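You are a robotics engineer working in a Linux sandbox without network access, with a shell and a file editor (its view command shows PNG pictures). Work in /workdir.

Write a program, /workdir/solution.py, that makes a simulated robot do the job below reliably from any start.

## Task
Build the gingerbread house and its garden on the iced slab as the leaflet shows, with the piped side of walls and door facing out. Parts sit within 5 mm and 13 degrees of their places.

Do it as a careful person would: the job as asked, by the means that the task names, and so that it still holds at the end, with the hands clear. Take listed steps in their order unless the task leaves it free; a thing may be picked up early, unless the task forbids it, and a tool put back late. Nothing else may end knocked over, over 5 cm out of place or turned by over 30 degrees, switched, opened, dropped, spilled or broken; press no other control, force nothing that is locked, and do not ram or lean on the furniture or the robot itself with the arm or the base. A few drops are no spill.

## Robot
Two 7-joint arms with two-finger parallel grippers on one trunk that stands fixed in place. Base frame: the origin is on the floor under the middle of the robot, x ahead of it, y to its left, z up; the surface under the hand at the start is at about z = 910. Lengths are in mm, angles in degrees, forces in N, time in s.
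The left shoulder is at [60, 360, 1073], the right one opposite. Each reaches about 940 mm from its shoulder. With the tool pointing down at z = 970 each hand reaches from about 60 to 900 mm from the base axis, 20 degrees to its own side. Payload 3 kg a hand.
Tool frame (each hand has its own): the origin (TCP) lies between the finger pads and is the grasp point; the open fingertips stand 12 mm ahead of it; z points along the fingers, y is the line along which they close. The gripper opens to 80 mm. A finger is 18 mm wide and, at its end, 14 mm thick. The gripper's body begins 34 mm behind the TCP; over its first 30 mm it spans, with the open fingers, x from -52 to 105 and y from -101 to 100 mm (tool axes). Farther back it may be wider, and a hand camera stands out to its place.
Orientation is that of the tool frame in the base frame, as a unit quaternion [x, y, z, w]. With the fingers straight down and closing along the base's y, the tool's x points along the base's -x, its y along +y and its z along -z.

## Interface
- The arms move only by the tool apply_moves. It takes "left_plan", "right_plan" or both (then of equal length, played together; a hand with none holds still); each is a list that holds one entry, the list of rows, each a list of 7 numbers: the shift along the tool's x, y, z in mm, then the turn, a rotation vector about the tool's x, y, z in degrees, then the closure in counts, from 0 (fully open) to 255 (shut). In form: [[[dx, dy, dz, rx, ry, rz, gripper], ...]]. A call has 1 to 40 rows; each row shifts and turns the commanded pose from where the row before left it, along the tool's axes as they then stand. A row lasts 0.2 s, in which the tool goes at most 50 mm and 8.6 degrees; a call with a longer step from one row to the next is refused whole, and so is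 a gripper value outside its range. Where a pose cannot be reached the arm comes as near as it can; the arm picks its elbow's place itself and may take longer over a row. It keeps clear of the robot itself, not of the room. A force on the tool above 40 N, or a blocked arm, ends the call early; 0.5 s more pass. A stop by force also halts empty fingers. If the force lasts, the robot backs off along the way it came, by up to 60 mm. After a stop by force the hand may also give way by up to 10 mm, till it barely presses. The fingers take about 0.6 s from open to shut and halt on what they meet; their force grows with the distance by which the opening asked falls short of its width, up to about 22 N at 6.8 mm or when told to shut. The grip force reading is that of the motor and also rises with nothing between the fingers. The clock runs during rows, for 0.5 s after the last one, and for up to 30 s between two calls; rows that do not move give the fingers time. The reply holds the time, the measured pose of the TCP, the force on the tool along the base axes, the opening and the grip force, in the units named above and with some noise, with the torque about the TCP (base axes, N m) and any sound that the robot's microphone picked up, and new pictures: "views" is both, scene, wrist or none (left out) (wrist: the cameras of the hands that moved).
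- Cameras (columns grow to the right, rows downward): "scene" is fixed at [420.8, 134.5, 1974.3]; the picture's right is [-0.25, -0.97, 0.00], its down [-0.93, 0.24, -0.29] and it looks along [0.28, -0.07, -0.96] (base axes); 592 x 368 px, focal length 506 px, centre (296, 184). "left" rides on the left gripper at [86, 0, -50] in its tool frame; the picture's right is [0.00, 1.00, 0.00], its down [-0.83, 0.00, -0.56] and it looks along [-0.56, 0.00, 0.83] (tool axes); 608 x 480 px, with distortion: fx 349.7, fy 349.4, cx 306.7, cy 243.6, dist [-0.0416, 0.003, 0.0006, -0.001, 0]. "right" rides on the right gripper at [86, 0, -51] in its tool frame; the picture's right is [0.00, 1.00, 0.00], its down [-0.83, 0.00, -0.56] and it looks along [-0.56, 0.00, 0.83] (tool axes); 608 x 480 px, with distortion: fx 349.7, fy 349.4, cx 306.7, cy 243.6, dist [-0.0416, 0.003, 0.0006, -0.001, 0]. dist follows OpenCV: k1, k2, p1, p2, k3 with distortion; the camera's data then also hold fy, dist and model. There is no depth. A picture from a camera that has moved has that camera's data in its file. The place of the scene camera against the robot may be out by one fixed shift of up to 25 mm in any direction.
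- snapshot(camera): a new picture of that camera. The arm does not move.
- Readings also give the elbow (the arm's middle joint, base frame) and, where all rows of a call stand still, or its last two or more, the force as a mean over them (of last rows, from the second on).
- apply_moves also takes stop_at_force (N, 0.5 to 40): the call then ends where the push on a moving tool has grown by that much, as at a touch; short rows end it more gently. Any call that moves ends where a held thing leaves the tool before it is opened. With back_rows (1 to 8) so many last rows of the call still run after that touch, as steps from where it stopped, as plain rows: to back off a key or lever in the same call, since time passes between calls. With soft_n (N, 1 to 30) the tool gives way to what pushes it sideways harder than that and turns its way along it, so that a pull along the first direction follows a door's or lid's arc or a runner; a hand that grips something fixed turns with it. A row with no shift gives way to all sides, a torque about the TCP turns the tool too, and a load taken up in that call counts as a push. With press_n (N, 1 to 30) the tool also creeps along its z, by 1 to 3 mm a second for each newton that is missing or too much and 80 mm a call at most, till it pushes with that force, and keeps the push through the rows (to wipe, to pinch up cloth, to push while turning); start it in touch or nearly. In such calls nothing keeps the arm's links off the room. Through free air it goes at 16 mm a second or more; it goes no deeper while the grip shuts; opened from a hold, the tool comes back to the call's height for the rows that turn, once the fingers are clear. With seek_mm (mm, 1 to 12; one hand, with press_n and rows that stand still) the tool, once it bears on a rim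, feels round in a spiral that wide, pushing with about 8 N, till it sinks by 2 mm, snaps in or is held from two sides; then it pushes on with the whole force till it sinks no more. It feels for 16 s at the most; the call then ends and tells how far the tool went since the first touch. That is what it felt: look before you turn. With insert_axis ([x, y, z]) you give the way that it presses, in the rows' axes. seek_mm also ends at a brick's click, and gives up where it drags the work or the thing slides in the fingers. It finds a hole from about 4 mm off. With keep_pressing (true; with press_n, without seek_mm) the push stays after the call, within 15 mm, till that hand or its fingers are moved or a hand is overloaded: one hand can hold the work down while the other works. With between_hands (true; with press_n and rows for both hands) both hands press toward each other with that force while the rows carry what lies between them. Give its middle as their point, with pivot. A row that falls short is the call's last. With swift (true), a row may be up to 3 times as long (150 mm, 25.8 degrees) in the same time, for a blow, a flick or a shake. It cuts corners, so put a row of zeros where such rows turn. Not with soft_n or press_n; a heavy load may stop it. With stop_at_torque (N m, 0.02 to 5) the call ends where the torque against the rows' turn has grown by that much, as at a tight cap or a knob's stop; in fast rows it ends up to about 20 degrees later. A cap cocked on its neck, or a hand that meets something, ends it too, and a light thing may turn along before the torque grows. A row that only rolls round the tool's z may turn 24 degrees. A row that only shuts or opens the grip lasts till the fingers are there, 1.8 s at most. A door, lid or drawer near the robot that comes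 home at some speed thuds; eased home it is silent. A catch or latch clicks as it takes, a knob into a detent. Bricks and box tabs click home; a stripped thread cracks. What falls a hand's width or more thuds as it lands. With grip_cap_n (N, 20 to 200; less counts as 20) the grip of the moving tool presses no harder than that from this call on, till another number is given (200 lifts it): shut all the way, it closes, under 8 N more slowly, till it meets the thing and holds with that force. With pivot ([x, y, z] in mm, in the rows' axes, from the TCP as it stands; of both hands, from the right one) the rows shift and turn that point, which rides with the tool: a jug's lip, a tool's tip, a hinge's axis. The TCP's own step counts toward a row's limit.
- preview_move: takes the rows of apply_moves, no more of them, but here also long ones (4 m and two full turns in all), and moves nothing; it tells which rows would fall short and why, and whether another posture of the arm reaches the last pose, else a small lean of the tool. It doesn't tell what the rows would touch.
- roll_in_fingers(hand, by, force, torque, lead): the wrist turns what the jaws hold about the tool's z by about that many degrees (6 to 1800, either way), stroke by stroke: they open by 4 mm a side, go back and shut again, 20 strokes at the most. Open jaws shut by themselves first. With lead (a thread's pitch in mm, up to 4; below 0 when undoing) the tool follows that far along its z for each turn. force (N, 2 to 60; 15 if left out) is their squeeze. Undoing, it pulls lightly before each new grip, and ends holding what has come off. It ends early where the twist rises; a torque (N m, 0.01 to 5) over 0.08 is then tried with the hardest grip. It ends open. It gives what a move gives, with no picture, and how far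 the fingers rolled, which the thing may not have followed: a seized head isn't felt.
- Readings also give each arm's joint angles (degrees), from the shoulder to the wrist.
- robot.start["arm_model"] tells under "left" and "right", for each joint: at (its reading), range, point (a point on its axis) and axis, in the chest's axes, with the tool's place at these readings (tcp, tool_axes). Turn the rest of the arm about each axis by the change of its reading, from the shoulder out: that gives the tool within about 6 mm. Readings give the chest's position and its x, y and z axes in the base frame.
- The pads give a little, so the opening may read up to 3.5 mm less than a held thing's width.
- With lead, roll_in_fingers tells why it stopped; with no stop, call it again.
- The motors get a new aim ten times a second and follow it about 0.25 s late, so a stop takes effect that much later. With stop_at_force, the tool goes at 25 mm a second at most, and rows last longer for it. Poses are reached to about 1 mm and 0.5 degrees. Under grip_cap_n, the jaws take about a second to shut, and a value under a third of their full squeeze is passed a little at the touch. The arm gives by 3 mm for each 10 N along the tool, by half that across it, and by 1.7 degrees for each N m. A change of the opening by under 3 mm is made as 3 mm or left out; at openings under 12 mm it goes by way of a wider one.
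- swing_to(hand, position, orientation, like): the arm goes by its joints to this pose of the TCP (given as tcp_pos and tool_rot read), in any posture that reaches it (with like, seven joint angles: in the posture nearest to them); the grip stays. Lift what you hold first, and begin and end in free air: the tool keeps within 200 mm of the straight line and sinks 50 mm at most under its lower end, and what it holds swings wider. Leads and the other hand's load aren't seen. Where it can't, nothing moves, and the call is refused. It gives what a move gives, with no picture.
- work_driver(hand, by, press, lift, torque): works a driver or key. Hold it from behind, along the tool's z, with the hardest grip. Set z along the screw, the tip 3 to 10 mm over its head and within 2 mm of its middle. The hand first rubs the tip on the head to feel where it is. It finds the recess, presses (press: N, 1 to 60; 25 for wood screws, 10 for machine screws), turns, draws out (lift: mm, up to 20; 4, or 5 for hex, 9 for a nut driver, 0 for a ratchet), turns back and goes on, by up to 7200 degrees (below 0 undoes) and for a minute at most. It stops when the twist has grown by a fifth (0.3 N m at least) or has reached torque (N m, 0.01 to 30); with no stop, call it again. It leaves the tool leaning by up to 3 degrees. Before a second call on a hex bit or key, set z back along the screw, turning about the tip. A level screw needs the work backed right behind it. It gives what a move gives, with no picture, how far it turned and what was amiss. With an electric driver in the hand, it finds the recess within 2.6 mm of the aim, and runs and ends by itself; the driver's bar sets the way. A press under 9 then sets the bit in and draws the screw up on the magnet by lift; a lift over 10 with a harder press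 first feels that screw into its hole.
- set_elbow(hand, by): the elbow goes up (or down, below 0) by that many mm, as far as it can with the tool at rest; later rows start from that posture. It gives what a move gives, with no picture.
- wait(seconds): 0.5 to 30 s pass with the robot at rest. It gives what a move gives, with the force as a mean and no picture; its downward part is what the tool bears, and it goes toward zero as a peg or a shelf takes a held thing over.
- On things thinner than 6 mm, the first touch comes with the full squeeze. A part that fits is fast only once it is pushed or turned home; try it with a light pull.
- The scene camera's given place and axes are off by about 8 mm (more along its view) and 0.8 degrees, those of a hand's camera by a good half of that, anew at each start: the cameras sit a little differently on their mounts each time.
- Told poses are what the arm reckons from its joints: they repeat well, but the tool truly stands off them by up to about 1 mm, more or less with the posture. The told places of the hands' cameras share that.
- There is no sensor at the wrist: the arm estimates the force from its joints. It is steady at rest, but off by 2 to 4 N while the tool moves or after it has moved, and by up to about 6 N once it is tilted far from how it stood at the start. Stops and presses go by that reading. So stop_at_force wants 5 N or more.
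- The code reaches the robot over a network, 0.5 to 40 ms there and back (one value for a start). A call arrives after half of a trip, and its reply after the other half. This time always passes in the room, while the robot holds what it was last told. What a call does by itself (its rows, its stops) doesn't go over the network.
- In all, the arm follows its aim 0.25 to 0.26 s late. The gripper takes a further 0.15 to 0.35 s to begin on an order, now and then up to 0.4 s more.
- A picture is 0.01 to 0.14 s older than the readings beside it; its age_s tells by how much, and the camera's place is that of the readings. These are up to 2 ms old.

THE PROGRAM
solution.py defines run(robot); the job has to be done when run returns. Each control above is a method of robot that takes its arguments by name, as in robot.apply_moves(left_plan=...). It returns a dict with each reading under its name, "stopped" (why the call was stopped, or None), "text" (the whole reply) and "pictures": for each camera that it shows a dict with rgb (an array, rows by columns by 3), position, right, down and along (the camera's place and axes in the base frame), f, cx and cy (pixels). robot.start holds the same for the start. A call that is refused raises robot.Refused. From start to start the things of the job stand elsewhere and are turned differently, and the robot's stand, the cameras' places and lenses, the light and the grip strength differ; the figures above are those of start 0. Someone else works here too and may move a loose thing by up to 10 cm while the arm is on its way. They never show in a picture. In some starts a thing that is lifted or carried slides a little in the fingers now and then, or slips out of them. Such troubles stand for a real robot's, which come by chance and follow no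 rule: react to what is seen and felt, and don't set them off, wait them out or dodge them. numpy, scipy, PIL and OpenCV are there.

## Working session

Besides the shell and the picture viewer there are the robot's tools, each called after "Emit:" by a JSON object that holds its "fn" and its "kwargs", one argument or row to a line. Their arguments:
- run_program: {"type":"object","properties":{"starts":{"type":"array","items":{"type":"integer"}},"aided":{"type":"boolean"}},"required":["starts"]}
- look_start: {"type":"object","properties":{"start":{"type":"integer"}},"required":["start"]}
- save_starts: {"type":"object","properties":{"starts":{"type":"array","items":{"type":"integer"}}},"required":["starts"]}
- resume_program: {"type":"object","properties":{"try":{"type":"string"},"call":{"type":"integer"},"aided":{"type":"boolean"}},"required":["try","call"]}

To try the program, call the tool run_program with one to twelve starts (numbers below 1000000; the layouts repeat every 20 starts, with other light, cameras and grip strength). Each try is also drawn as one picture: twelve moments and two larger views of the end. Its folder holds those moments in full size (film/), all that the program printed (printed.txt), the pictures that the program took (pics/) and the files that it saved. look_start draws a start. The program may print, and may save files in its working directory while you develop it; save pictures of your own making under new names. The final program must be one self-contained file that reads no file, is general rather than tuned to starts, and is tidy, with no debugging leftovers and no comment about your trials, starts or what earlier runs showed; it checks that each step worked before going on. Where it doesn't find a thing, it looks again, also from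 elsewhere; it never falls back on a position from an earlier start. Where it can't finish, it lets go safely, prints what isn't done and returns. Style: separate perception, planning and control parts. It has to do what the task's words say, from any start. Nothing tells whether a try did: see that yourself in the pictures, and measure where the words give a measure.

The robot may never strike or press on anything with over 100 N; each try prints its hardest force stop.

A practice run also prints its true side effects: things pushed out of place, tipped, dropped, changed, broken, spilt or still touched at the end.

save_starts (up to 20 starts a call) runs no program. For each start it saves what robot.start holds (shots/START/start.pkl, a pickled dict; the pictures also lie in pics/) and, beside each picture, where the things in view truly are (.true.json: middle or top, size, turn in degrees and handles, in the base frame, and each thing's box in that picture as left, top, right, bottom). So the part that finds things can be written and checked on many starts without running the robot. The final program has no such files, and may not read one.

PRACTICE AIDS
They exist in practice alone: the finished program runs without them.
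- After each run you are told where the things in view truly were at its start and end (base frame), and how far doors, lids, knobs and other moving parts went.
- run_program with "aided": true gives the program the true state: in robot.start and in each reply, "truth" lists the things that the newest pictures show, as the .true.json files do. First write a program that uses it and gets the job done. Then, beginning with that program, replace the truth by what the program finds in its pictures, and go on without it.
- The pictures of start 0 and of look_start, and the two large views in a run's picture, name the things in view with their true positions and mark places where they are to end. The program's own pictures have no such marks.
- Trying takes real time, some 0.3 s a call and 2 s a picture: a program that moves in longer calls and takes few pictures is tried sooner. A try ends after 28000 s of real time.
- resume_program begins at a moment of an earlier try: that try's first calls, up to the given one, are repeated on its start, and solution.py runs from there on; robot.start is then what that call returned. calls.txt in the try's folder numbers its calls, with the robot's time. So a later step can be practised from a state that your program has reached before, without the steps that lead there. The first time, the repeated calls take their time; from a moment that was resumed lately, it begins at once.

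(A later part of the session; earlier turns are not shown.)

```bash
cd /workdir && cat src/c_vision.py
```

```text
# --------------------------------------------------------------------------------------------
# Perception: pictures, colours, coarse search and edge fitting
# --------------------------------------------------------------------------------------------

CAMERA_IN_TOOL = shift(86.05, 0, -51) @ turn(z=90) @ turn(x=-34.23)
LOOKALIKES = {
    "dark": ("black", "brown", "chocolate", "green", "hand", "red", "stripe"),
    "chocolate": ("black", "brown", "dark", "hand"),
    "brown": ("black", "chocolate", "dark", "piping", "red", "stripe"),
    "piping": ("", "black", "dark", "green", "hand", "pink", "white", "wood", "yellow"),
    "white": ("", "hand", "pink", "piping"),
    "wood": ("brown", "chocolate", "green", "yellow"),
    "pink": ("", "red", "white"),
    "stripe": ("brown", "chocolate", "dark", "hand", "red"),
    "red": ("dark", "hand", "stripe"), "green": ("hand", "stripe"), "yellow": ("hand", "piping")}
CLOSE_UP = 170.0


def ramp(values, zero_at, one_at):
    return np.clip((values - zero_at) / (one_at - zero_at), 0, 1)


class Offset:
    """An unknown small correction of a pose, with its expected spread in mm and degrees."""

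    def __init__(self, spread):
        self.spread = np.maximum(spread, 1e-4)
        self.value = np.zeros(6)


class Camera:
    """What is learnt about a hand camera: how it sits on its mount, and how it shows white."""

    def __init__(self):
        self.mount = Offset([4, 4, 8, 0.5, 0.5, 0.5])
        self.gains = np.ones(3, np.float32)


class Shot:
    """One picture, together with the hands as they stood when it was taken."""

    def __init__(self, picture, camera, hands=()):
        self.rgb, self.camera, self.hands = np.asarray(picture["rgb"], np.float32), camera, list(hands)
        left, _, right = np.linalg.svd(np.array([picture["right"], picture["down"], picture["along"]], float).T)
        self.told = shift(*picture["position"])
        self.told[:3, :3] = left @ right
        self.focal = np.array([picture["f"], picture.get("fy", picture["f"])])
        self.centre = np.array([picture["cx"], picture["cy"]])
        self.distortion = np.asarray(picture.get("dist", np.zeros(5)), float)
        self.error = Offset([0.35, 0.35, 0.35, 0.03, 0.03, 0.03])
        self.cues = {}

    @property
    def pose(self):
        return self.told @ twist(self.camera.mount.value) @ twist(self.error.value)

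    def project(self, points):
        local = apply(inverse(self.pose), points)
        x, y = np.moveaxis(np.clip(local[..., :2] / np.maximum(local[..., 2:], 1), -2, 2), -1, 0)
        k1, k2, p1, p2, k3 = self.distortion
        r2 = x * x + y * y
        gain = 1 + r2 * (k1 + r2 * (k2 + r2 * k3))
        flat = np.stack([x * gain + 2 * p1 * x * y + p2 * (r2 + 2 * x * x),
                         y * gain + p1 * (r2 + 2 * y * y) + 2 * p2 * x * y], -1)
        return flat * self.focal + self.centre

    def shows(self, pixels, border=4):
        return ((pixels > border) & (pixels < np.array(self.rgb.shape[1::-1]) - 1 - border)).all(-1)

    def cue(self, colour):
        """For each pixel, from 0 to 1, how much it looks like the given colour of the kit."""
        if colour not in self.cues:
            self.cues[colour] = colour_cue(cv2.GaussianBlur(self.rgb, (0, 0), 0.6) * self.camera.gains, colour)
        return self.cues[colour]


def colour_cue(rgb, colour):
    red, green, blue = np.moveaxis(np.log(rgb + 12), -1, 0)
    warmth, yellowness = red - green, green - blue
    grey = rgb.mean(2)
    if colour in ("dark", "chocolate"):
        surround = cv2.morphologyEx(grey, cv2.MORPH_CLOSE, np.ones((61, 61) if colour == "dark" else (15, 15), np.uint8))
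        return ramp(grey / (surround + 1), 0.65, 0.35) if colour == "dark" else ramp(grey / (surround + 1), 0.8, 0.5)
    if colour in ("brown", "piping"):
        brown = ramp(warmth - 0.4 * yellowness, 0.18, 0.38) * ramp(warmth - yellowness, 1.0, 0.6)
        return brown if colour == "brown" else 1 - brown
    if colour == "red":
        return ramp(warmth - yellowness, 0.25, 0.65)
    if colour == "stripe":
        return ramp(cv2.morphologyEx(warmth - 0.8 * np.maximum(yellowness, 0), cv2.MORPH_TOPHAT, np.ones((31, 31), np.uint8)), 0.1, 0.4)
    if colour == "green":
        return ramp(-warmth, 0.15, 0.45)
    if colour == "yellow":
        return ramp(yellowness - 1.3 * warmth, 0.45, 0.75) * ramp(-warmth, 0.4, 0.2)
    if colour == "wood":
        return ramp(yellowness - 0.3 * warmth, 0.14, 0.28)
    if colour == "pink":
        return ramp(warmth - yellowness, 0.12, 0.25) * ramp(yellowness, 0.15, 0.0)
    return ramp(np.abs(warmth) + np.abs(yellowness), 0.36, 0.16) * ramp(grey, 50, 90)


def sample(image, pixels):
    pixels = pixels.astype(np.float32)
    return cv2.remap(image, pixels[..., 0], pixels[..., 1], cv2.INTER_LINEAR)


def cast(things, origin, points):
    """What the lines of sight through points meet first: its distance, its index and its colour."""
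    rays = unit(points - origin)
    depth, owner, colour = np.full(len(rays), np.inf), np.full(len(rays), -1), np.full(len(rays), "", "U12")
    for index, thing in enumerate(things):
        pose = thing.pose
        distance, piece = thing.shape.hit(apply(inverse(pose), origin), rays @ pose[:3, :3])
        nearer = distance < depth
        depth[nearer], owner[nearer], colour[nearer] = distance[nearer], index, thing.shape.colours[piece[nearer]]
    return depth, owner, colour


def outline(thing, colour, others, eye, focal=350.0):
    """The points of a thing's edges that part one of its colours from other colours, seen from eye.

    Returns the points in the thing's frame, and for each a step out of the colour: one pixel,
    or in a close-up about half a millimetre.
    """
    local, directions, normals, colours = thing.shape.edges
    local_eye = apply(inverse(thing.pose), eye)
    keep = (np.einsum("nfk,nk->nf", normals, local_eye - local).max(1) > 0) & (colours == colour)
    local, normals, sight = local[keep], normals[keep], local[keep] - local_eye
    distance = np.linalg.norm(sight, axis=1)
    across = unit(np.cross(sight, directions[keep])) * np.maximum(distance, CLOSE_UP)[:, None] / focal
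    probes = apply(thing.pose, local + np.array([-1.2, -0.1, 0.1, 2.5, -2.5, 1.2])[:, None, None] * across)
    depth, owner, met = (a.reshape(6, -1) for a in cast([thing, *others], eye, probes.reshape(-1, 3)))
    inside = (owner == 0) & (met == colour)
    outside = ~np.isin(met, (colour, *LOOKALIKES[colour])) & ((owner == 0) | (depth > distance - 4))
    forwards = inside[0] & inside[1] & outside[2] & outside[3]
    backwards = inside[5] & inside[2] & outside[1] & outside[4]
    across = across * np.where(forwards, 1, -1)[:, None]
    rounding = unit(across) - normals.sum(1) / (1 + dot(normals[:, 0], normals[:, 1]))
    on_silhouette = np.where(forwards, owner[2], owner[1]) != 0
    local = local + thing.shape.bevel * on_silhouette[:, None] * dot(rounding, unit(across)) * unit(across)
    return local[forwards | backwards], across[forwards | backwards]


def edge_slopes(points, normals, camera, focal, frame):
    """How far edge points move in a picture as they shift along and turn about a frame's axes."""
    seen = apply(inverse(camera), points)
    pull = normals * focal / seen[:, 2:]
    pull = np.c_[pull, -(pull * seen[:, :2]).sum(1) / seen[:, 2]] @ camera[:3, :3].T @ frame[:3, :3]
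    return np.c_[pull, np.radians(np.cross(apply(inverse(frame), points), pull))]


class EdgeMatch:
    """The outline of one of a thing's colours, paired with the edges that a picture shows near it."""

    def __init__(self, thing, colour, others, shot, reach):
        self.thing, self.colour, self.shot = thing, colour, shot
        local, across = outline(thing, colour, [*others, *shot.hands], shot.pose[:3, 3], shot.focal[0])
        pixels = shot.project(apply(thing.pose, local))
        seen = shot.shows(pixels)
        self.expected = int(seen.sum())
        self.local, self.normals, self.targets = np.zeros((0, 3)), np.zeros((0, 2)), np.zeros((0, 2))
        if self.expected:
            local, pixels = local[seen], pixels[seen]
            normals = self.image_normals(local, across[seen], pixels)
            offsets, found = self.find_edges(pixels, normals, reach)
            self.local, self.normals = local[found], (normals / dot(normals, normals))[found]
            self.targets = (pixels + normals * offsets[:, None])[found]

    def image_normals(self, local, across, pixels):
        sight = local - apply(inverse(self.thing.pose), self.shot.pose[:3, 3])
        along = self.shot.project(apply(self.thing.pose, local + np.cross(unit(sight), across))) - pixels
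        outwards = self.shot.project(apply(self.thing.pose, local + across)) - pixels
        normals = unit(along[:, ::-1] * [1, -1])
        return normals * np.sign(dot(normals, outwards)) * np.maximum(CLOSE_UP / np.sqrt(dot(sight, sight)), 1)

    def find_edges(self, pixels, normals, reach):
        """Along each normal: where the colour ends, first by its cue and then by the light's mix."""
        steps = np.arange(-reach - 2, reach + 2.01, 0.5)
        cue = sample(self.shot.cue(self.colour), pixels[:, None] + steps[:, None] * normals[:, None])
        kernel = np.array([[1, 1, 1, 1, 0, -1, -1, -1, -1]], np.float32) / 4
        drop, steps = cv2.filter2D(cue, -1, kernel)[:, 4:-4], steps[4:-4]
        best = (drop * np.exp(-0.4 * (steps / reach) ** 2)).argmax(1)
        rows = np.arange(len(best))
        fine = steps[best][:, None] + np.arange(-3, 3.01, 0.25)
        light = (sample(self.shot.rgb, pixels[:, None] + fine[..., None] * normals[:, None]) / 255) ** 2
        contrast = unit(light[:, -8:].mean(1) - light[:, :8].mean(1))
        profile = np.einsum("nsk,nk->ns", light, contrast)
        slope = cv2.GaussianBlur(profile[:, 4:] - profile[:, :-4], (7, 1), 1.5)
        peak = slope[:, 2:-2].argmax(1) + 2
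        before, top, after = (slope[rows, peak + k] for k in (-1, 0, 1))
        between = np.clip(0.5 * (before - after) / np.minimum(before - 2 * top + after, -1e-6), -1, 1)
        return fine[rows, peak + 2] + 0.25 * between, drop[rows, best] > 0.35

    def residuals(self):
        return ((self.shot.project(apply(self.thing.pose, self.local)) - self.targets) * self.normals).sum(1)

    @property
    def matched(self):
        return int((np.abs(self.residuals()) < 1.2).sum())

    def slopes(self, frame):
        return edge_slopes(apply(self.thing.pose, self.local), self.normals, self.shot.pose, self.shot.focal, frame)


class Unknown:
    """A thing whose pose is to be fitted, and how it may move along and about a frame's axes."""

    def __init__(self, thing, spread, frame=None):
        self.thing, self.offset = thing, Offset(spread)
        self.frame = shift(*thing.middle) if frame is None else frame
        self.local = inverse(self.frame) @ thing.pose
        self.expected = self.matched = 0

    @property
    def support(self):
        """The share of the expected outline that the pictures bear out."""
        return self.matched / max(self.expected, 12)

    @property
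    def refuted(self):
        """Whether enough of the outline should be in view to tell that the thing is not there."""
        return self.matched < 0.5 * self.expected - 4

    @property
    def merit(self):
        return 2 * self.matched - self.expected

    @property
    def pose(self):
        return self.frame @ twist(self.offset.value) @ self.local


def fit(unknowns, shots, scene, reaches=(6, 4, 2.5, 2), calibrate=False):
    """Moves things, and within their own accuracy the cameras, till outlines and pictures agree."""
    offsets = [unknown.offset for unknown in unknowns] + [shot.error for shot in shots]
    offsets += list({shot.camera.mount for shot in shots}) if calibrate else []
    column = {offset: slice(6 * k, 6 * k + 6) for k, offset in enumerate(offsets)}
    stiffness = np.concatenate([offset.spread for offset in offsets]) ** -2.0
    for reach in reaches:
        matches = [(unknown, EdgeMatch(unknown.thing, colour, [t for t in scene if t is not unknown.thing], shot, reach))
                   for unknown in unknowns for colour in unknown.thing.colours for shot in shots]
        for tolerance in (reach / 2, reach / 3, reach / 4, reach / 4):
            normal = np.diag(stiffness)
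            gradient = stiffness * np.concatenate([offset.value for offset in offsets])
            for unknown, match in matches:
                residuals = match.residuals()
                slopes = np.zeros((len(residuals), len(stiffness)))
                slopes[:, column[unknown.offset]] = match.slopes(unknown.frame @ shift(*unknown.offset.value[:3]))
                for offset in (match.shot.error, match.shot.camera.mount):
                    if offset in column:
                        slopes[:, column[offset]] = -match.slopes(match.shot.pose)
                weights = 1 / (tolerance ** 2 + residuals ** 2) / (1 + (residuals / (3 * tolerance)) ** 2)
                normal += slopes.T @ (slopes * weights[:, None])
                gradient += slopes.T @ (residuals * weights)
            step = np.linalg.solve(normal, -gradient)
            for offset in offsets:
                offset.value = offset.value + step[column[offset]]
            for unknown in unknowns:
                unknown.thing.pose = unknown.pose
    for unknown in unknowns:
        unknown.matches = [match for owner, match in matches if owner is unknown]
        unknown.expected = sum(match.expected for match in unknown.matches)
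        unknown.matched = sum(match.matched for match in unknown.matches)
    return unknowns[0].support


def fill(canvas, pixels, value):
    cv2.fillConvexPoly(canvas, cv2.convexHull(np.int32(np.round(pixels * 8))), value, shift=3)


class Clues:
    """What pictures say for and against each colour, apart from the things that are known."""

    def __init__(self, shots, scene):
        self.shots, self.scene, self.maps = shots, scene, {}

    def evidence(self, shot, colour):
        """From -1 to 1; zero where a hand is in the way or a known thing explains the colour."""
        if (shot, colour) not in self.maps:
            silent, back = np.zeros(shot.rgb.shape[:2], np.uint8), inverse(shot.pose)
            for thing in [*self.scene, *shot.hands]:
                for piece_colour, corners in thing.shape.pieces:
                    if piece_colour in (colour, "hand", *LOOKALIKES[colour]):
                        points = apply(thing.pose, corners)
                        if apply(back, points)[:, 2].min() > 15:
                            fill(silent, shot.project(points), 1)
            self.maps[shot, colour] = (2 * shot.cue(colour) - 1) * (cv2.dilate(silent, np.ones((7, 7), np.uint8)) == 0)
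        return self.maps[shot, colour]


class Floor:
    """A picture's evidence for a colour, laid out on a level plane round a centre."""

    def __init__(self, clues, shot, colour, centre, half_size, cell):
        self.colour, self.centre, self.cell, self.eye = colour, centre, cell, shot.pose[:3, 3]
        self.half = int(half_size / cell)
        steps = np.arange(-self.half, self.half + 1) * cell
        self.evidence = sample(clues.evidence(shot, colour), shot.project(centre + np.dstack(np.meshgrid(steps, steps, [0]))))

    def cells(self, points):
        """Where points fall on the plane as the camera sees them, in cells from its centre."""
        sight = points - self.eye
        on_plane = self.eye + sight * (self.centre[2] - self.eye[2]) / np.minimum(sight[..., 2:], -1)
        return (on_plane - self.centre)[..., :2] / self.cell

    def agreement(self, shape, pose, rim):
        """How well the patches that a shape shows of this colour fit, for each cell of its middle."""
        middle = self.cells(apply(pose, shape.middle))
        cells, grow = self.cells(apply(pose, shape.corners)) - middle, max(1, round(rim / self.cell))
        half = min(int(np.abs(cells).max()) + grow + 1, self.half)
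        inside, whole = np.zeros((2, 2 * half + 1, 2 * half + 1), np.uint8)
        fill(whole, cells + half, 1)
        rows, columns = np.nonzero(whole)
        ground = self.centre + np.c_[columns - half + middle[0], rows - half + middle[1], 0 * rows] * self.cell
        depth, _, colours = cast([Thing("trial", shape, pose=pose)], self.eye, ground)
        inside[rows, columns], whole[rows, columns] = colours == self.colour, np.isfinite(depth)
        around = cv2.dilate(inside, np.ones((2 * grow + 1,) * 2, np.uint8)) - inside
        if inside.sum() < 0.65 * whole.sum():
            around *= whole
        template = np.float32(inside / max(inside.sum(), 1) - around / max(around.sum(), 1)) / 2
        return cv2.filter2D(self.evidence, -1, template, borderType=cv2.BORDER_CONSTANT)


def sweep(shape, colour, clues, centre, turns, radius, lifts=(0,), cell=1.5, rim=4):
    """Tries a shape at each given orientation, with its middle anywhere near centre.

    Returns (score, pose) for the best place at each orientation, best first. Each picture
    adds up to 1 to the score.
    """
    half_size = radius + 1.5 * shape.radius + 2 * max(np.abs(lifts))
    floors = [Floor(clues, shot, colour, centre, half_size, cell) for shot in clues.shots
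              if shot.shows(shot.project(centre), -350 * radius / np.linalg.norm(shot.pose[:3, 3] - centre))]
    steps = np.arange(-radius, radius + cell / 2, cell)
    middles = centre + np.stack(np.meshgrid(steps, steps, lifts), -1).reshape(len(steps), -1, 3)
    lookups = [floor.cells(middles) + floor.half for floor in floors]
    results = []
    for orientation in turns:
        pose = placed_at(centre, orientation) @ shift(*-shape.middle)
        scores = np.zeros(middles.shape[:2])
        for floor, lookup in zip(floors, lookups):
            scores += sample(floor.agreement(shape, pose, rim), lookup)
        best = np.unravel_index(scores.argmax(), scores.shape)
        results.append((float(scores[best]), shift(*middles[best] - centre) @ pose))
    return sorted(results, key=lambda result: -result[0])
```

```bash
cd /workdir && cat src/d_planning.py
```

```text
# --------------------------------------------------------------------------------------------
# Planning: reach, clearance, routes, viewpoints and grasps
# --------------------------------------------------------------------------------------------

DOWN = turn(y=180)
STANDOFF = 60.0
FULL_REACH = 712.0
UPPER_ARM, FOREARM, WRIST_OFFSET, WRIST_TO_TCP = 326.6, 392.8, 88.0, 207.0
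HAND_BALLS = np.array([(0, y, -70, 45) for y in (-68, -23, 23, 68)]
                      + [(88, 0, -70, 32), (0, 0, -15, 45), (0, 0, -140, 55), (0, 0, -215, 62)], float)
UNDERSIDE = unit(box((-1, 0, 1), (-1, 0, 1), (-1,)))


class Posture:
    """How an arm stands, elbow up, for each of a stack of tool poses."""

    def __init__(self, shoulder, poses):
        self.poses = poses = np.reshape(poses, (-1, 4, 4))
        axis = poses[:, :3, 2]
        forearm = unit(poses[:, :3, 3] - WRIST_TO_TCP * axis - shoulder)
        for _ in range(4):
            outwards = unit(forearm - axis * dot(forearm, axis))
            wrist = poses[:, :3, 3] - WRIST_TO_TCP * axis - WRIST_OFFSET * outwards
            along, span = unit(wrist - shoulder), np.linalg.norm(wrist - shoulder, axis=1, keepdims=True)
            above, length = unit(UP - along * along[:, 2:]), np.clip(span, 200, UPPER_ARM + FOREARM - 1)
            ahead = (UPPER_ARM ** 2 - FOREARM ** 2 + length ** 2) / (2 * length)
            rise = np.sqrt(UPPER_ARM ** 2 - ahead ** 2)
            slope = np.arctan2(rise, length - ahead) + np.radians(12.1)
            forearm = along * np.cos(slope) - above * np.sin(slope)
        elbow = shoulder + ahead * along + rise * above
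        self.reach, self.bend = span[:, 0], angle_between(forearm, axis)
        self.swivel = angle_between(np.cross(forearm, axis), np.cross(above, along))
        roll = np.degrees(np.arctan2(dot(outwards, poses[:, :3, 1]), -dot(outwards, poses[:, :3, 0])))[:, 0]
        self.roll = (225 - np.sign(shoulder[1]) * roll) % 360 - 225
        self.links = np.stack([elbow + (wrist - elbow) * share for share in np.linspace(0, 1, 6)], 1)

    @property
    def strain(self):
        """Zero for an easy pose, growing towards the joints' ends, and infinite beyond them."""
        shares = np.array([(self.reach - 680) / (FULL_REACH - 680), (400 - self.reach) / 100, (40 - self.bend) / 32,
                           (self.bend - 140) / 25, (self.swivel - 60) / 50, (np.abs(self.roll + 45) - 120) / 35])
        return np.where(shares.max(0) > 1, np.inf, 2 * (np.maximum(shares, 0) ** 2).sum(0))

    @property
    def underside(self):
        return np.concatenate([self.links[:, k, None] + 70 * UNDERSIDE for k in (3, 4, 5)], 1)

    def balls(self):
        """Centres and radii of balls that cover the arm."""
        centres = np.concatenate([self.links, apply(self.poses, HAND_BALLS[:, :3])], 1)
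        return centres, np.r_[np.full(self.links.shape[1], 75), HAND_BALLS[:, 3]]

    def room_from(self, other):
        """For each pose, the distance to the nearest part of another arm's postures."""
        (mine, radii), (theirs, _) = self.balls(), other.balls()
        distances = np.linalg.norm(mine[:, None, :, None] - theirs[None, :, None], axis=-1)
        return (distances - radii[:, None] - radii).min((1, 2, 3))

    def forearm_room(self, other):
        """For each pose, the forearm's distance from another arm in its pose of the same index."""
        theirs, radii = other.balls()
        return (np.linalg.norm(self.links[:, :, None] - theirs[:, None], axis=-1) - 75 - radii).min((1, 2))


class HeightMap:
    """The heights that a travelling hand has to stay above: the things' tops with a margin."""

    CELL, CORNER, SIZE = 4.0, np.array([0.0, -900.0]), (350, 450)

    def __init__(self, things, margin, lowest):
        tops = np.full(self.SIZE, -np.inf, np.float32)
        for thing in things:
            points = apply(thing.pose, thing.shape.cloud)
            np.maximum.at(tops, self.cells(points), points[:, 2])
        width = 2 * round(margin / self.CELL) + 1
        grown = cv2.dilate(tops, cv2.getStructuringElement(cv2.MORPH_ELLIPSE, (width, width)))
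        self.heights = np.maximum(grown + margin, lowest)

    def cells(self, points):
        cells = np.clip(((points[..., :2] - self.CORNER) / self.CELL).astype(int), 0, np.subtract(self.SIZE, 1))
        return cells[..., 0], cells[..., 1]

    def lift(self, posture, points):
        """How far each pose has to rise for the arm, and points that ride on the tool, to be clear."""
        points = np.concatenate([apply(posture.poses, points), posture.underside], 1)
        return np.maximum((self.heights[self.cells(points)] - points[..., 2]).max(1), 0)


def hand_points(gap):
    cloud = hand_shape(10 * int(np.ceil(gap / 10))).cloud
    return cloud[cloud[:, 2] > -112]


def stride(a, b):
    """The length of a move, with a degree counted as five millimetres."""
    step = untwist(inverse(a) @ b)
    return max(np.linalg.norm(step[:3]), 5 * np.linalg.norm(step[3:]))


def blend(a, b, share):
    return a @ twist(share * untwist(inverse(a) @ b))


def glide(shoulder, start, end):
    """Close poses from start to end in a straight line, rolling the way that the wrist can follow."""
    tilt = aligning(start[:3, 2], end[:3, 2])
    roll = untwist(inverse(tilt @ start) @ end)[5]
    paths = []
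    for way in (roll, roll - np.copysign(360, roll)):
        shares = np.linspace(0, 1, int(max(stride(start, end), 5 * abs(way)) / 12) + 2)
        paths.append(np.array([placed_at(start[:3, 3] + share * (end - start)[:3, 3],
                                         twist(share * untwist(tilt)) @ start @ turn(z=share * way)) for share in shares]))
    return min(paths, key=lambda path: np.abs(np.diff(Posture(shoulder, path).roll)).max() > 180)


def eased(shoulder, path):
    """The path with the tool leaning outwards wherever the arm would not reach otherwise."""
    path = path.copy()
    for _ in range(40):
        for k in np.nonzero(Posture(shoulder, path).reach > FULL_REACH + 1)[0]:
            axis = unit(np.cross(path[k, :3, 3] - shoulder, UP))
            path[k] = about(path[k, :3, 3], turn(*axis)) @ path[k]
    return path


def route(shoulder, start, end, points, heights):
    """A path that rises as far as needed, crosses over all that is in the way, and comes down."""
    path = glide(shoulder, start, end)
    for _ in range(3):
        levels = path[:, 2, 3] + heights.lift(Posture(shoulder, eased(shoulder, path)), points)
        path[:, 2, 3] = np.minimum(np.maximum.accumulate(levels), np.maximum.accumulate(levels[::-1])[::-1])
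        steps = np.arange(len(path))
        path[:, 2, 3] = (path[:, 2, 3] - 12 * np.abs(steps[:, None] - steps)).max(1)
    rise, descent = glide(shoulder, start, path[0]), glide(shoulder, path[-1], end)
    return np.concatenate([[start], eased(shoulder, np.concatenate([rise[1:-1], path, descent[1:-1]])), [end]])


class Viewpoints:
    """The poses from which an arm's camera can look at a point, clear of the scene and the other arm."""

    def __init__(self, shoulder, point, distances, heights, other=None):
        grid = np.array(list(itertools.product(range(-180, 180, 15), range(25, 100, 10), distances, (0, -14, 14))))
        azimuth, depression = np.radians(grid[:, :2].T)
        sights = np.c_[np.cos(depression) * np.cos(azimuth), np.cos(depression) * np.sin(azimuth), -np.sin(depression)]
        eyes = point - grid[:, 2:3] * sights
        poses = np.tile(np.eye(4), (len(grid), 1, 1))
        poses[:, :3, :3] = Rotation.from_euler("ZY", np.c_[grid[:, 0], 124 + grid[:, 1] + grid[:, 3]], True).as_matrix()
        poses[:, :3, 3] = eyes - poses[:, :3, :3] @ CAMERA_IN_TOOL[:3, 3]
        costs = Posture(shoulder, poses).strain + np.abs(grid[:, 3]) / 20
        keep = np.nonzero(np.isfinite(costs))[0]
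        posture = Posture(shoulder, poses[keep])
        free = heights.lift(posture, hand_points(80)[::3]) <= 0
        keep = keep[free if other is None else free & (posture.room_from(other) > 35)]
        self.point, self.poses, self.eyes, self.costs = point, poses[keep], eyes[keep], costs[keep]

    def nearest(self, azimuth, depression):
        """The pose that looks most nearly in the given direction."""
        wish = apply(turn(z=azimuth) @ turn(y=depression), (1, 0, 0))
        askew = (np.degrees(np.arctan2(-self.poses[:, 0, 1], self.poses[:, 1, 1])) - azimuth + 180) % 360 - 180
        return self.poses[np.argmin(self.costs + angle_between(self.point - self.eyes, wish) / 6 + np.abs(askew) / 30)]

    def best_for(self, sights, start):
        """The pose whose pictures tell most about a thing's pose.

        Each sight gives the thing at one of its stations, the other things, and another eye that sees it there.
        """
        known = [np.diag(np.array([5, 5, 5, 8, 8, 8]) ** -2.0) + information(*sight) for sight in sights]
        costs = self.costs + np.array([stride(start, pose) for pose in self.poses]) / 500
        lever = np.r_[1, 1, 1, np.full(3, np.radians(sights[0][0].shape.radius))] ** 2
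        tried = []
        for k in np.argsort(costs):
            if len(tried) < 30 and all(np.linalg.norm(self.eyes[k] - self.eyes[j]) > 70 for _, j in tried):
                doubts = [np.diag(inverse(before + information(thing, others, self.eyes[k]))) @ lever
                          for before, (thing, others, _) in zip(known, sights)]
                tried.append((3 * np.log(doubts).mean() + costs[k], k))
        return self.poses[min(tried)[1]]


def information(thing, others, eye):
    """The normal matrix that a picture from eye would add to the fit of a thing's pose."""
    total = np.zeros((6, 6))
    for colour in thing.colours:
        local, across = outline(thing, colour, others, eye)
        pull = across / dot(across, across)
        slopes = np.c_[pull, np.radians(np.cross(local - thing.shape.middle, pull))]
        total += slopes.T @ slopes
    return total


class Surroundings:
    """The things near some poses of a part, for exact checks of a hand's clearance."""

    def __init__(self, world, part, poses):
        things, middles, backdrop = world.scene(part), apply(poses, [part.shape.middle]), world.backdrop
        near = [thing for thing in things if np.linalg.norm(thing.middle - middles, axis=-1).min() < thing.shape.radius + 170]
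        self.trays = [(inverse(thing.pose), thing.shape) for thing in near if not isinstance(thing, Part)]
        self.edges, self.points = (
            np.vstack([np.zeros((0, 3))] + [apply(thing.pose, thing.shape.cloud if of_parts else thing.shape.edges[0])
                                            for thing in near if isinstance(thing, Part) == of_parts])
            for of_parts in (False, True))
        self.backdrop, self.heights = backdrop, HeightMap(things, 10, TABLE + 20)

    def room(self, pose, gap):
        """The hand's distance from the surroundings, up to 8 mm; that from table and trays counts double."""
        corners = apply(pose, hand_shape(gap).corners)
        low = corners[corners[:, 2] < TABLE + 32]
        room = 2 * min([corners[:, 2].min() - TABLE]
                       + [shape.distance(apply(back, low)).min() for back, shape in self.trays if len(low)])
        if room > 1:
            room = min(room, hand_room(pose, gap, self.points))
        return min(room, 2 * hand_room(pose, gap, self.edges)) if room > 1 else room

    def hindrance(self, shoulder, tools):
        """For each tool pose, the cost of the arm's strain and of its nearness to the scene and the leaflet."""
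        posture = Posture(shoulder, tools)
        corners = apply(inverse(self.backdrop.pose) @ tools, hand_shape(40).corners)
        depths = -self.backdrop.shape.distance(corners.reshape(-1, 3)).reshape(len(tools), -1).min(1)
        costs = np.maximum(posture.strain, Posture(shoulder, shift(z=20) @ tools).strain) + np.maximum(depths, 0) / 10
        return np.where(self.heights.lift(posture, np.zeros((0, 3))) > 0, np.inf, costs)


def hand_room(pose, gap, points):
    """The hand's distance from points, counted up to 8 mm."""
    local = pose[:3, :3].T @ (points - pose[:3, 3]).T
    x, y, z = np.abs(local[0]), np.abs(local[1]), local[2]
    near = ((z < -26) & (((x < 31) & (y < 110)) | ((y < 27) & (x < 115)))) | ((z < 20) & (x < 19) & (y < gap / 2 + 34))
    return hand_shape(gap).distance(local.T[near]).min(initial=8.0) if near.any() else 8.0


@dataclass
class Hold:
    """An arm's grip on a part at some pose, and the opening with which the fingers come or go."""
    cost: float
    arm: object
    grip: Grip
    part: np.ndarray
    gap: int

    @property
    def tool(self):
        return self.part @ self.grip.pose


class Station:
    """One end of a part's way: the poses that it may have there, each with a cost.

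    Where it is picked up, it may be lying otherwise till the fingers shut.
    """

    def __init__(self, world, part, poses, costs, lying=None):
        self.part, self.poses, self.costs, self.lying = part, poses, costs, lying
        self.around = Surroundings(world, part, poses)

    @functools.cache
    def arm_costs(self, arm, grip):
        across = np.maximum(-self.poses[:, 1, 3] * np.sign(arm.shoulder[1]), 0) / 100
        return self.around.hindrance(arm.shoulder, self.poses @ grip.pose) + self.costs + across

    def best_hold(self, arm, grip, limit):
        """The hold with this arm and grip that is easiest and has most room, if one costs less than limit."""
        best, costs = None, self.arm_costs(arm, grip)
        for k in np.argsort(costs):
            if not costs[k] < limit:
                break
            tool = self.poses[k] @ grip.pose
            own_points = apply(self.poses[k] if self.lying is None else self.lying, self.part.shape.cloud)
            shut_room = self.around.room(tool, round(grip.width))
            for play in (9, 6, 3.5):
                gap, cost = min(80, round(grip.width + 2 * play)), costs[k] + (9 - play) / 6
                needed = max(6 / (max(limit - cost, 0) + 1), 1)
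                room = min(shut_room, 2 * hand_room(tool, gap, own_points)) if cost < limit and shut_room > needed else 0
                for step in (0, 15, 35, STANDOFF):
                    for way in (tool @ shift(z=-step), shift(z=step) @ tool)[:1 + bool(step)]:
                        room = min(room, self.around.room(way, gap)) if room > needed else room
                if room > needed:
                    limit = cost + max(6 / room - 1, 0)
                    best = Hold(limit, arm, grip, self.poses[k], gap)
        return best


def source_of(world, part):
    """Where a part is picked up. A lying rod swings into line as the fingers shut."""
    poses = level(part) @ part.kind.symmetries
    swings = (0, -12, 12, -24, 24) if part.kind is WAFERS else (0,)
    return Station(world, part, np.concatenate([about(part.middle, turn(z=swing)) @ poses for swing in swings]),
                   np.repeat(np.abs(swings) / 4, len(poses)), part.pose)


def plan_transfer(arms, source, target, limit=24.0):
    """The holds, at pick and put, with which one hand most easily takes a part from a source to a target."""
    options = [(grip.cost + source.arm_costs(arm, grip).min() + target.arm_costs(arm, grip).min(), arm, grip)
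               for arm, grip in itertools.product(arms, source.part.kind.grips)]
    best = None
    for bound, arm, grip in sorted(options, key=lambda option: option[0]):
        if bound >= limit:
            break
        pick = source.best_hold(arm, grip, limit - grip.cost - target.arm_costs(arm, grip).min())
        put = pick and target.best_hold(arm, grip, limit - grip.cost - pick.cost)
        if put:
            best, limit = [pick, put], grip.cost + pick.cost + put.cost - 0.3
    return best


@functools.cache
def room_between_hands(giving, taking):
    """How near two hands on one part come to each other while one arrives and the other leaves."""
    points, other = hand_points(giving.width + 18)[::3], hand_shape(min(80, round(taking.width + 18)))
    return min(other.distance(apply(inverse(taking.pose @ shift(z=-come)) @ giving.pose @ shift(z=-go), points)).min()
               for come, go in ((0, 0), (30, 0), (STANDOFF, 0), (0, 30), (0, STANDOFF)))


def meeting(part, pick, put, spot, heights):
    """The cost and the part's pose for passing it from one hand to the other above a spot."""
    poses = ANY_TURNS @ shift(*-part.shape.middle)
    poses[:, :3, 3] += spot
    slants = np.array([angle_between((poses @ hold.grip.pose)[:, :3, 2], -UP) for hold in (pick, put)])
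    poses, costs = poses[slants.max(0) < 110], ((slants / 60) ** 2).sum(0)[slants.max(0) < 110]
    if not len(poses):
        return np.inf, None
    poses[:, 2, 3] += np.max([heights.lift(Posture(hold.arm.shoulder, poses @ hold.grip.pose), hand_shape(80).corners)
                              for hold in (pick, put)], 0)
    for back in (0, 2 * STANDOFF):
        giver, taker = (Posture(hold.arm.shoulder, poses @ hold.grip.pose @ shift(z=-back)) for hold in (pick, put))
        room = np.minimum(giver.forearm_room(taker), taker.forearm_room(giver))
        costs = costs + (giver.strain + taker.strain) / 2 + np.maximum(60 - room, 0) / 10
    return costs.min(), poses[costs.argmin()]


def plan_handover(arms, source, target, spot, heights, limit=36.0):
    """The holds with which one hand picks a part up and gives it above a spot, and the other takes and puts it."""
    picks, puts = ([hold for arm, grip in itertools.product(arms, source.part.kind.grips)
                    for hold in [station.best_hold(arm, grip, 16)] if hold] for station in (source, target))
    pairs = [(pick.grip.cost + pick.cost + 2 * (put.grip.cost + put.cost), pick, put)
             for pick, put in itertools.product(picks, puts) if pick.arm is not put.arm]
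    best = None
    for bound, pick, put in sorted(pairs, key=lambda pair: pair[0])[:600]:
        room = room_between_hands(pick.grip, put.grip) if bound < limit else 0
        if room > 5 and bound + 40 / room < limit:
            cost, pose = meeting(source.part, pick, put, spot, heights)
            if bound + 40 / room + cost < limit:
                give, take = (Hold(cost, hold.arm, hold.grip, pose, min(80, round(hold.grip.width + 18))) for hold in (pick, put))
                best, limit = [pick, give, take, put], bound + 40 / room + cost - 0.5
    return best


def level(part):
    """A part's pose; a round one is turned about its own axis so that its y axis lies level."""
    return part.pose @ turn(z=heading(part.pose[2, :2])) if part.kind.round else part.pose


def seat_of(world, part):
    """Where a part may be let go in or just over its seat."""
    seats, lifts = world.slab.pose @ part.seat @ part.kind.symmetries, (0, 2, 4, 6)
    return Station(world, part, np.concatenate([shift(z=lift) @ seats for lift in lifts]), np.repeat(lifts, len(seats)))


def settled(part, pose, trays):
    """A part's pose after it has sunk straight onto the tray or the table under its middle."""
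    above = np.r_[apply(pose, part.shape.middle)[:2], TABLE + 100]
    surface = max(above[2] - cast(trays, above, above - UP[None])[0][0], TABLE)
    return shift(z=surface - apply(pose, part.shape.corners)[:, 2].min()) @ pose


def clearance(part, pose, things):
    """The least distance of a part at a pose from things, leaving out what it merely rests on."""
    points = apply(shift(z=3) @ pose, part.shape.cloud)
    return min((thing.shape.distance(apply(inverse(thing.pose), points)).min() for thing in things
                if np.linalg.norm(thing.middle - points[0]) < thing.shape.radius + 2 * part.shape.radius + 15), default=15)


def parking_for(world, part, rest, on_table=True):
    """Where a part may be let go lying in a given way: on a free spot of the board, or of the table before the slab.

    A gumdrop may lean a little, since it then drops onto its foot.
    """
    others = [thing for thing in world.scene(part) if thing is not world.board]
    points = np.vstack([apply(thing.pose, thing.shape.cloud) for thing in others])
    zones = [apply(world.board.pose, box(range(-88, -57, 10), range(25, 160, 10), (0,)))] * int(part.shape.radius < 60)
    zones += [box((430,), range(y, y + 200, 20), (TABLE,)) for y in (-200, 0) if on_table]
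    leans = (0, 10, 20, 30) if part.kind in GUMDROP_KINDS.values() else (0,)
    goals, costs = [], []
    for spots in zones:
        spot = max(spots, key=lambda spot: np.linalg.norm((points - spot)[:, :2], axis=1).min())
        for yaw, lean in itertools.product(range(0, 360, 15), leans):
            goal = placed_at(spot, turn(z=yaw) @ turn(y=-lean) @ rest) @ shift(*-part.shape.middle)
            goals.append(shift(z=1) @ settled(part, goal, [world.board]))
            costs.append((lean / 15) ** 2 + max(12 - clearance(part, goals[-1], others), 0)
                         + max(3 - clearance(part, goals[-1], [world.board]), 0) * 5)
    return Station(world, part, np.array(goals), np.array(costs))


def ease_of_taking(arms, world, part, pose):
    """A measure of how many good holds there would be on a part at a pose."""
    source = Station(world, part, pose @ part.kind.symmetries[::1 + 5 * part.kind.round], 0, pose)
    holds = filter(None, (source.best_hold(arm, grip, 10) for arm, grip in itertools.product(arms, part.kind.grips)))
    return np.log(0.01 + sum(1 / (1 + hold.cost) for hold in holds))


def plan_drag(arms, world, part):
    """The arm, tool pose and level move with which shut fingertips, bearing on a part, drag it into the open."""
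    others, cloud, options = world.scene(part), apply(part.pose, part.shape.cloud), []
    least, span = min(clearance(part, part.pose, others), 2) - 1, np.linalg.norm(part.middle - world.slab.middle)
    for way, length in itertools.product(spins(12)[:, :3, 0], (30, 60, 100, 150)):
        end = settled(part, shift(*length * way) @ level(part), [world.slab, world.rack, world.board])
        passed = [shift(*step * way) @ part.pose for step in range(5, length, 10)]
        inwards = np.linalg.norm(apply(end, part.shape.middle) - world.slab.middle) < max(span + 10, 280)
        if inwards and all(clearance(part, pose, others) > least for pose in [end, *passed]):
            options.append((length / 100 - ease_of_taking(arms, world, part, end), length * way))
    spots = (part.middle + box(*[np.array([0, -0.4, 0.4]) * part.shape.radius] * 2, (0,)))[:, :2]
    under = [cloud[np.linalg.norm(cloud[:, :2] - spot, axis=1) < 5] for spot in spots]
    tops = [np.r_[points[:, :2].mean(0), points[:, 2].max()] for points in under if len(points) > 3]
    tools = np.array([shift(*top) @ spin @ lean @ tip_towards(lean, -UP) for top in tops
                      for lean in (turn(y=180), turn(y=200), turn(y=160), turn(y=220)) for spin in spins(12)])
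    for _, move in sorted(options, key=lambda option: option[0]):
        around = Surroundings(world, part, np.array([part.pose, shift(*move) @ part.pose]))
        costs = np.array([around.hindrance(arm.shoulder, tools) + around.hindrance(arm.shoulder, shift(*move) @ tools)
                          for arm in arms]) + np.arange(len(tools)) / 50
        for a, t in zip(*np.unravel_index(np.argsort(costs, None), costs.shape)):
            steps = [*np.linspace(0, 1, 6)[:, None] * move, 30 * UP, 60 * UP, move + 30 * UP]
            if costs[a, t] < 20 and all(around.room(shift(*step) @ tools[t], 0) > 3 for step in steps):
                return arms[a], tools[t], move
    return None


def footprint_room(tray, others, move):
    """The least distance from other things that a tray keeps while it slides by a level move."""
    points = np.vstack([apply(thing.pose, thing.shape.cloud) for thing in others])
    points = apply(inverse(tray.pose), points[points[:, 2] < TABLE + 25])
    low, high = tray.shape.corners.min(0)[:2], tray.shape.corners.max(0)[:2]
    steps = np.linspace(0, 1, 12)[:, None, None] * (move @ tray.pose[:3, :3])[:2]
    return np.maximum(low - points[:, :2] + steps, points[:, :2] - steps - high).max(2).min()


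def plan_draw(tray, shoulder, point, reach, others):
    """The shortest slide of a tray, clear of other things, that brings a point on it within reach of a shoulder."""
    moves = box(range(0, -241, -8), range(-48, 49, 8), (0,))
    excess = np.linalg.norm((apply(tray.pose, point) + moves - shoulder)[:, :2], axis=1) - reach
    costs = np.linalg.norm(moves * [1, 1.5, 1], axis=1) + 20 * np.maximum(excess, 0)
    wanted = min(footprint_room(tray, others, np.zeros(3)), 8)
    return moves[min(np.argsort(costs)[:100],
                     key=lambda k: costs[k] + 15 * max(wanted - footprint_room(tray, others, moves[k]), 0))]
```

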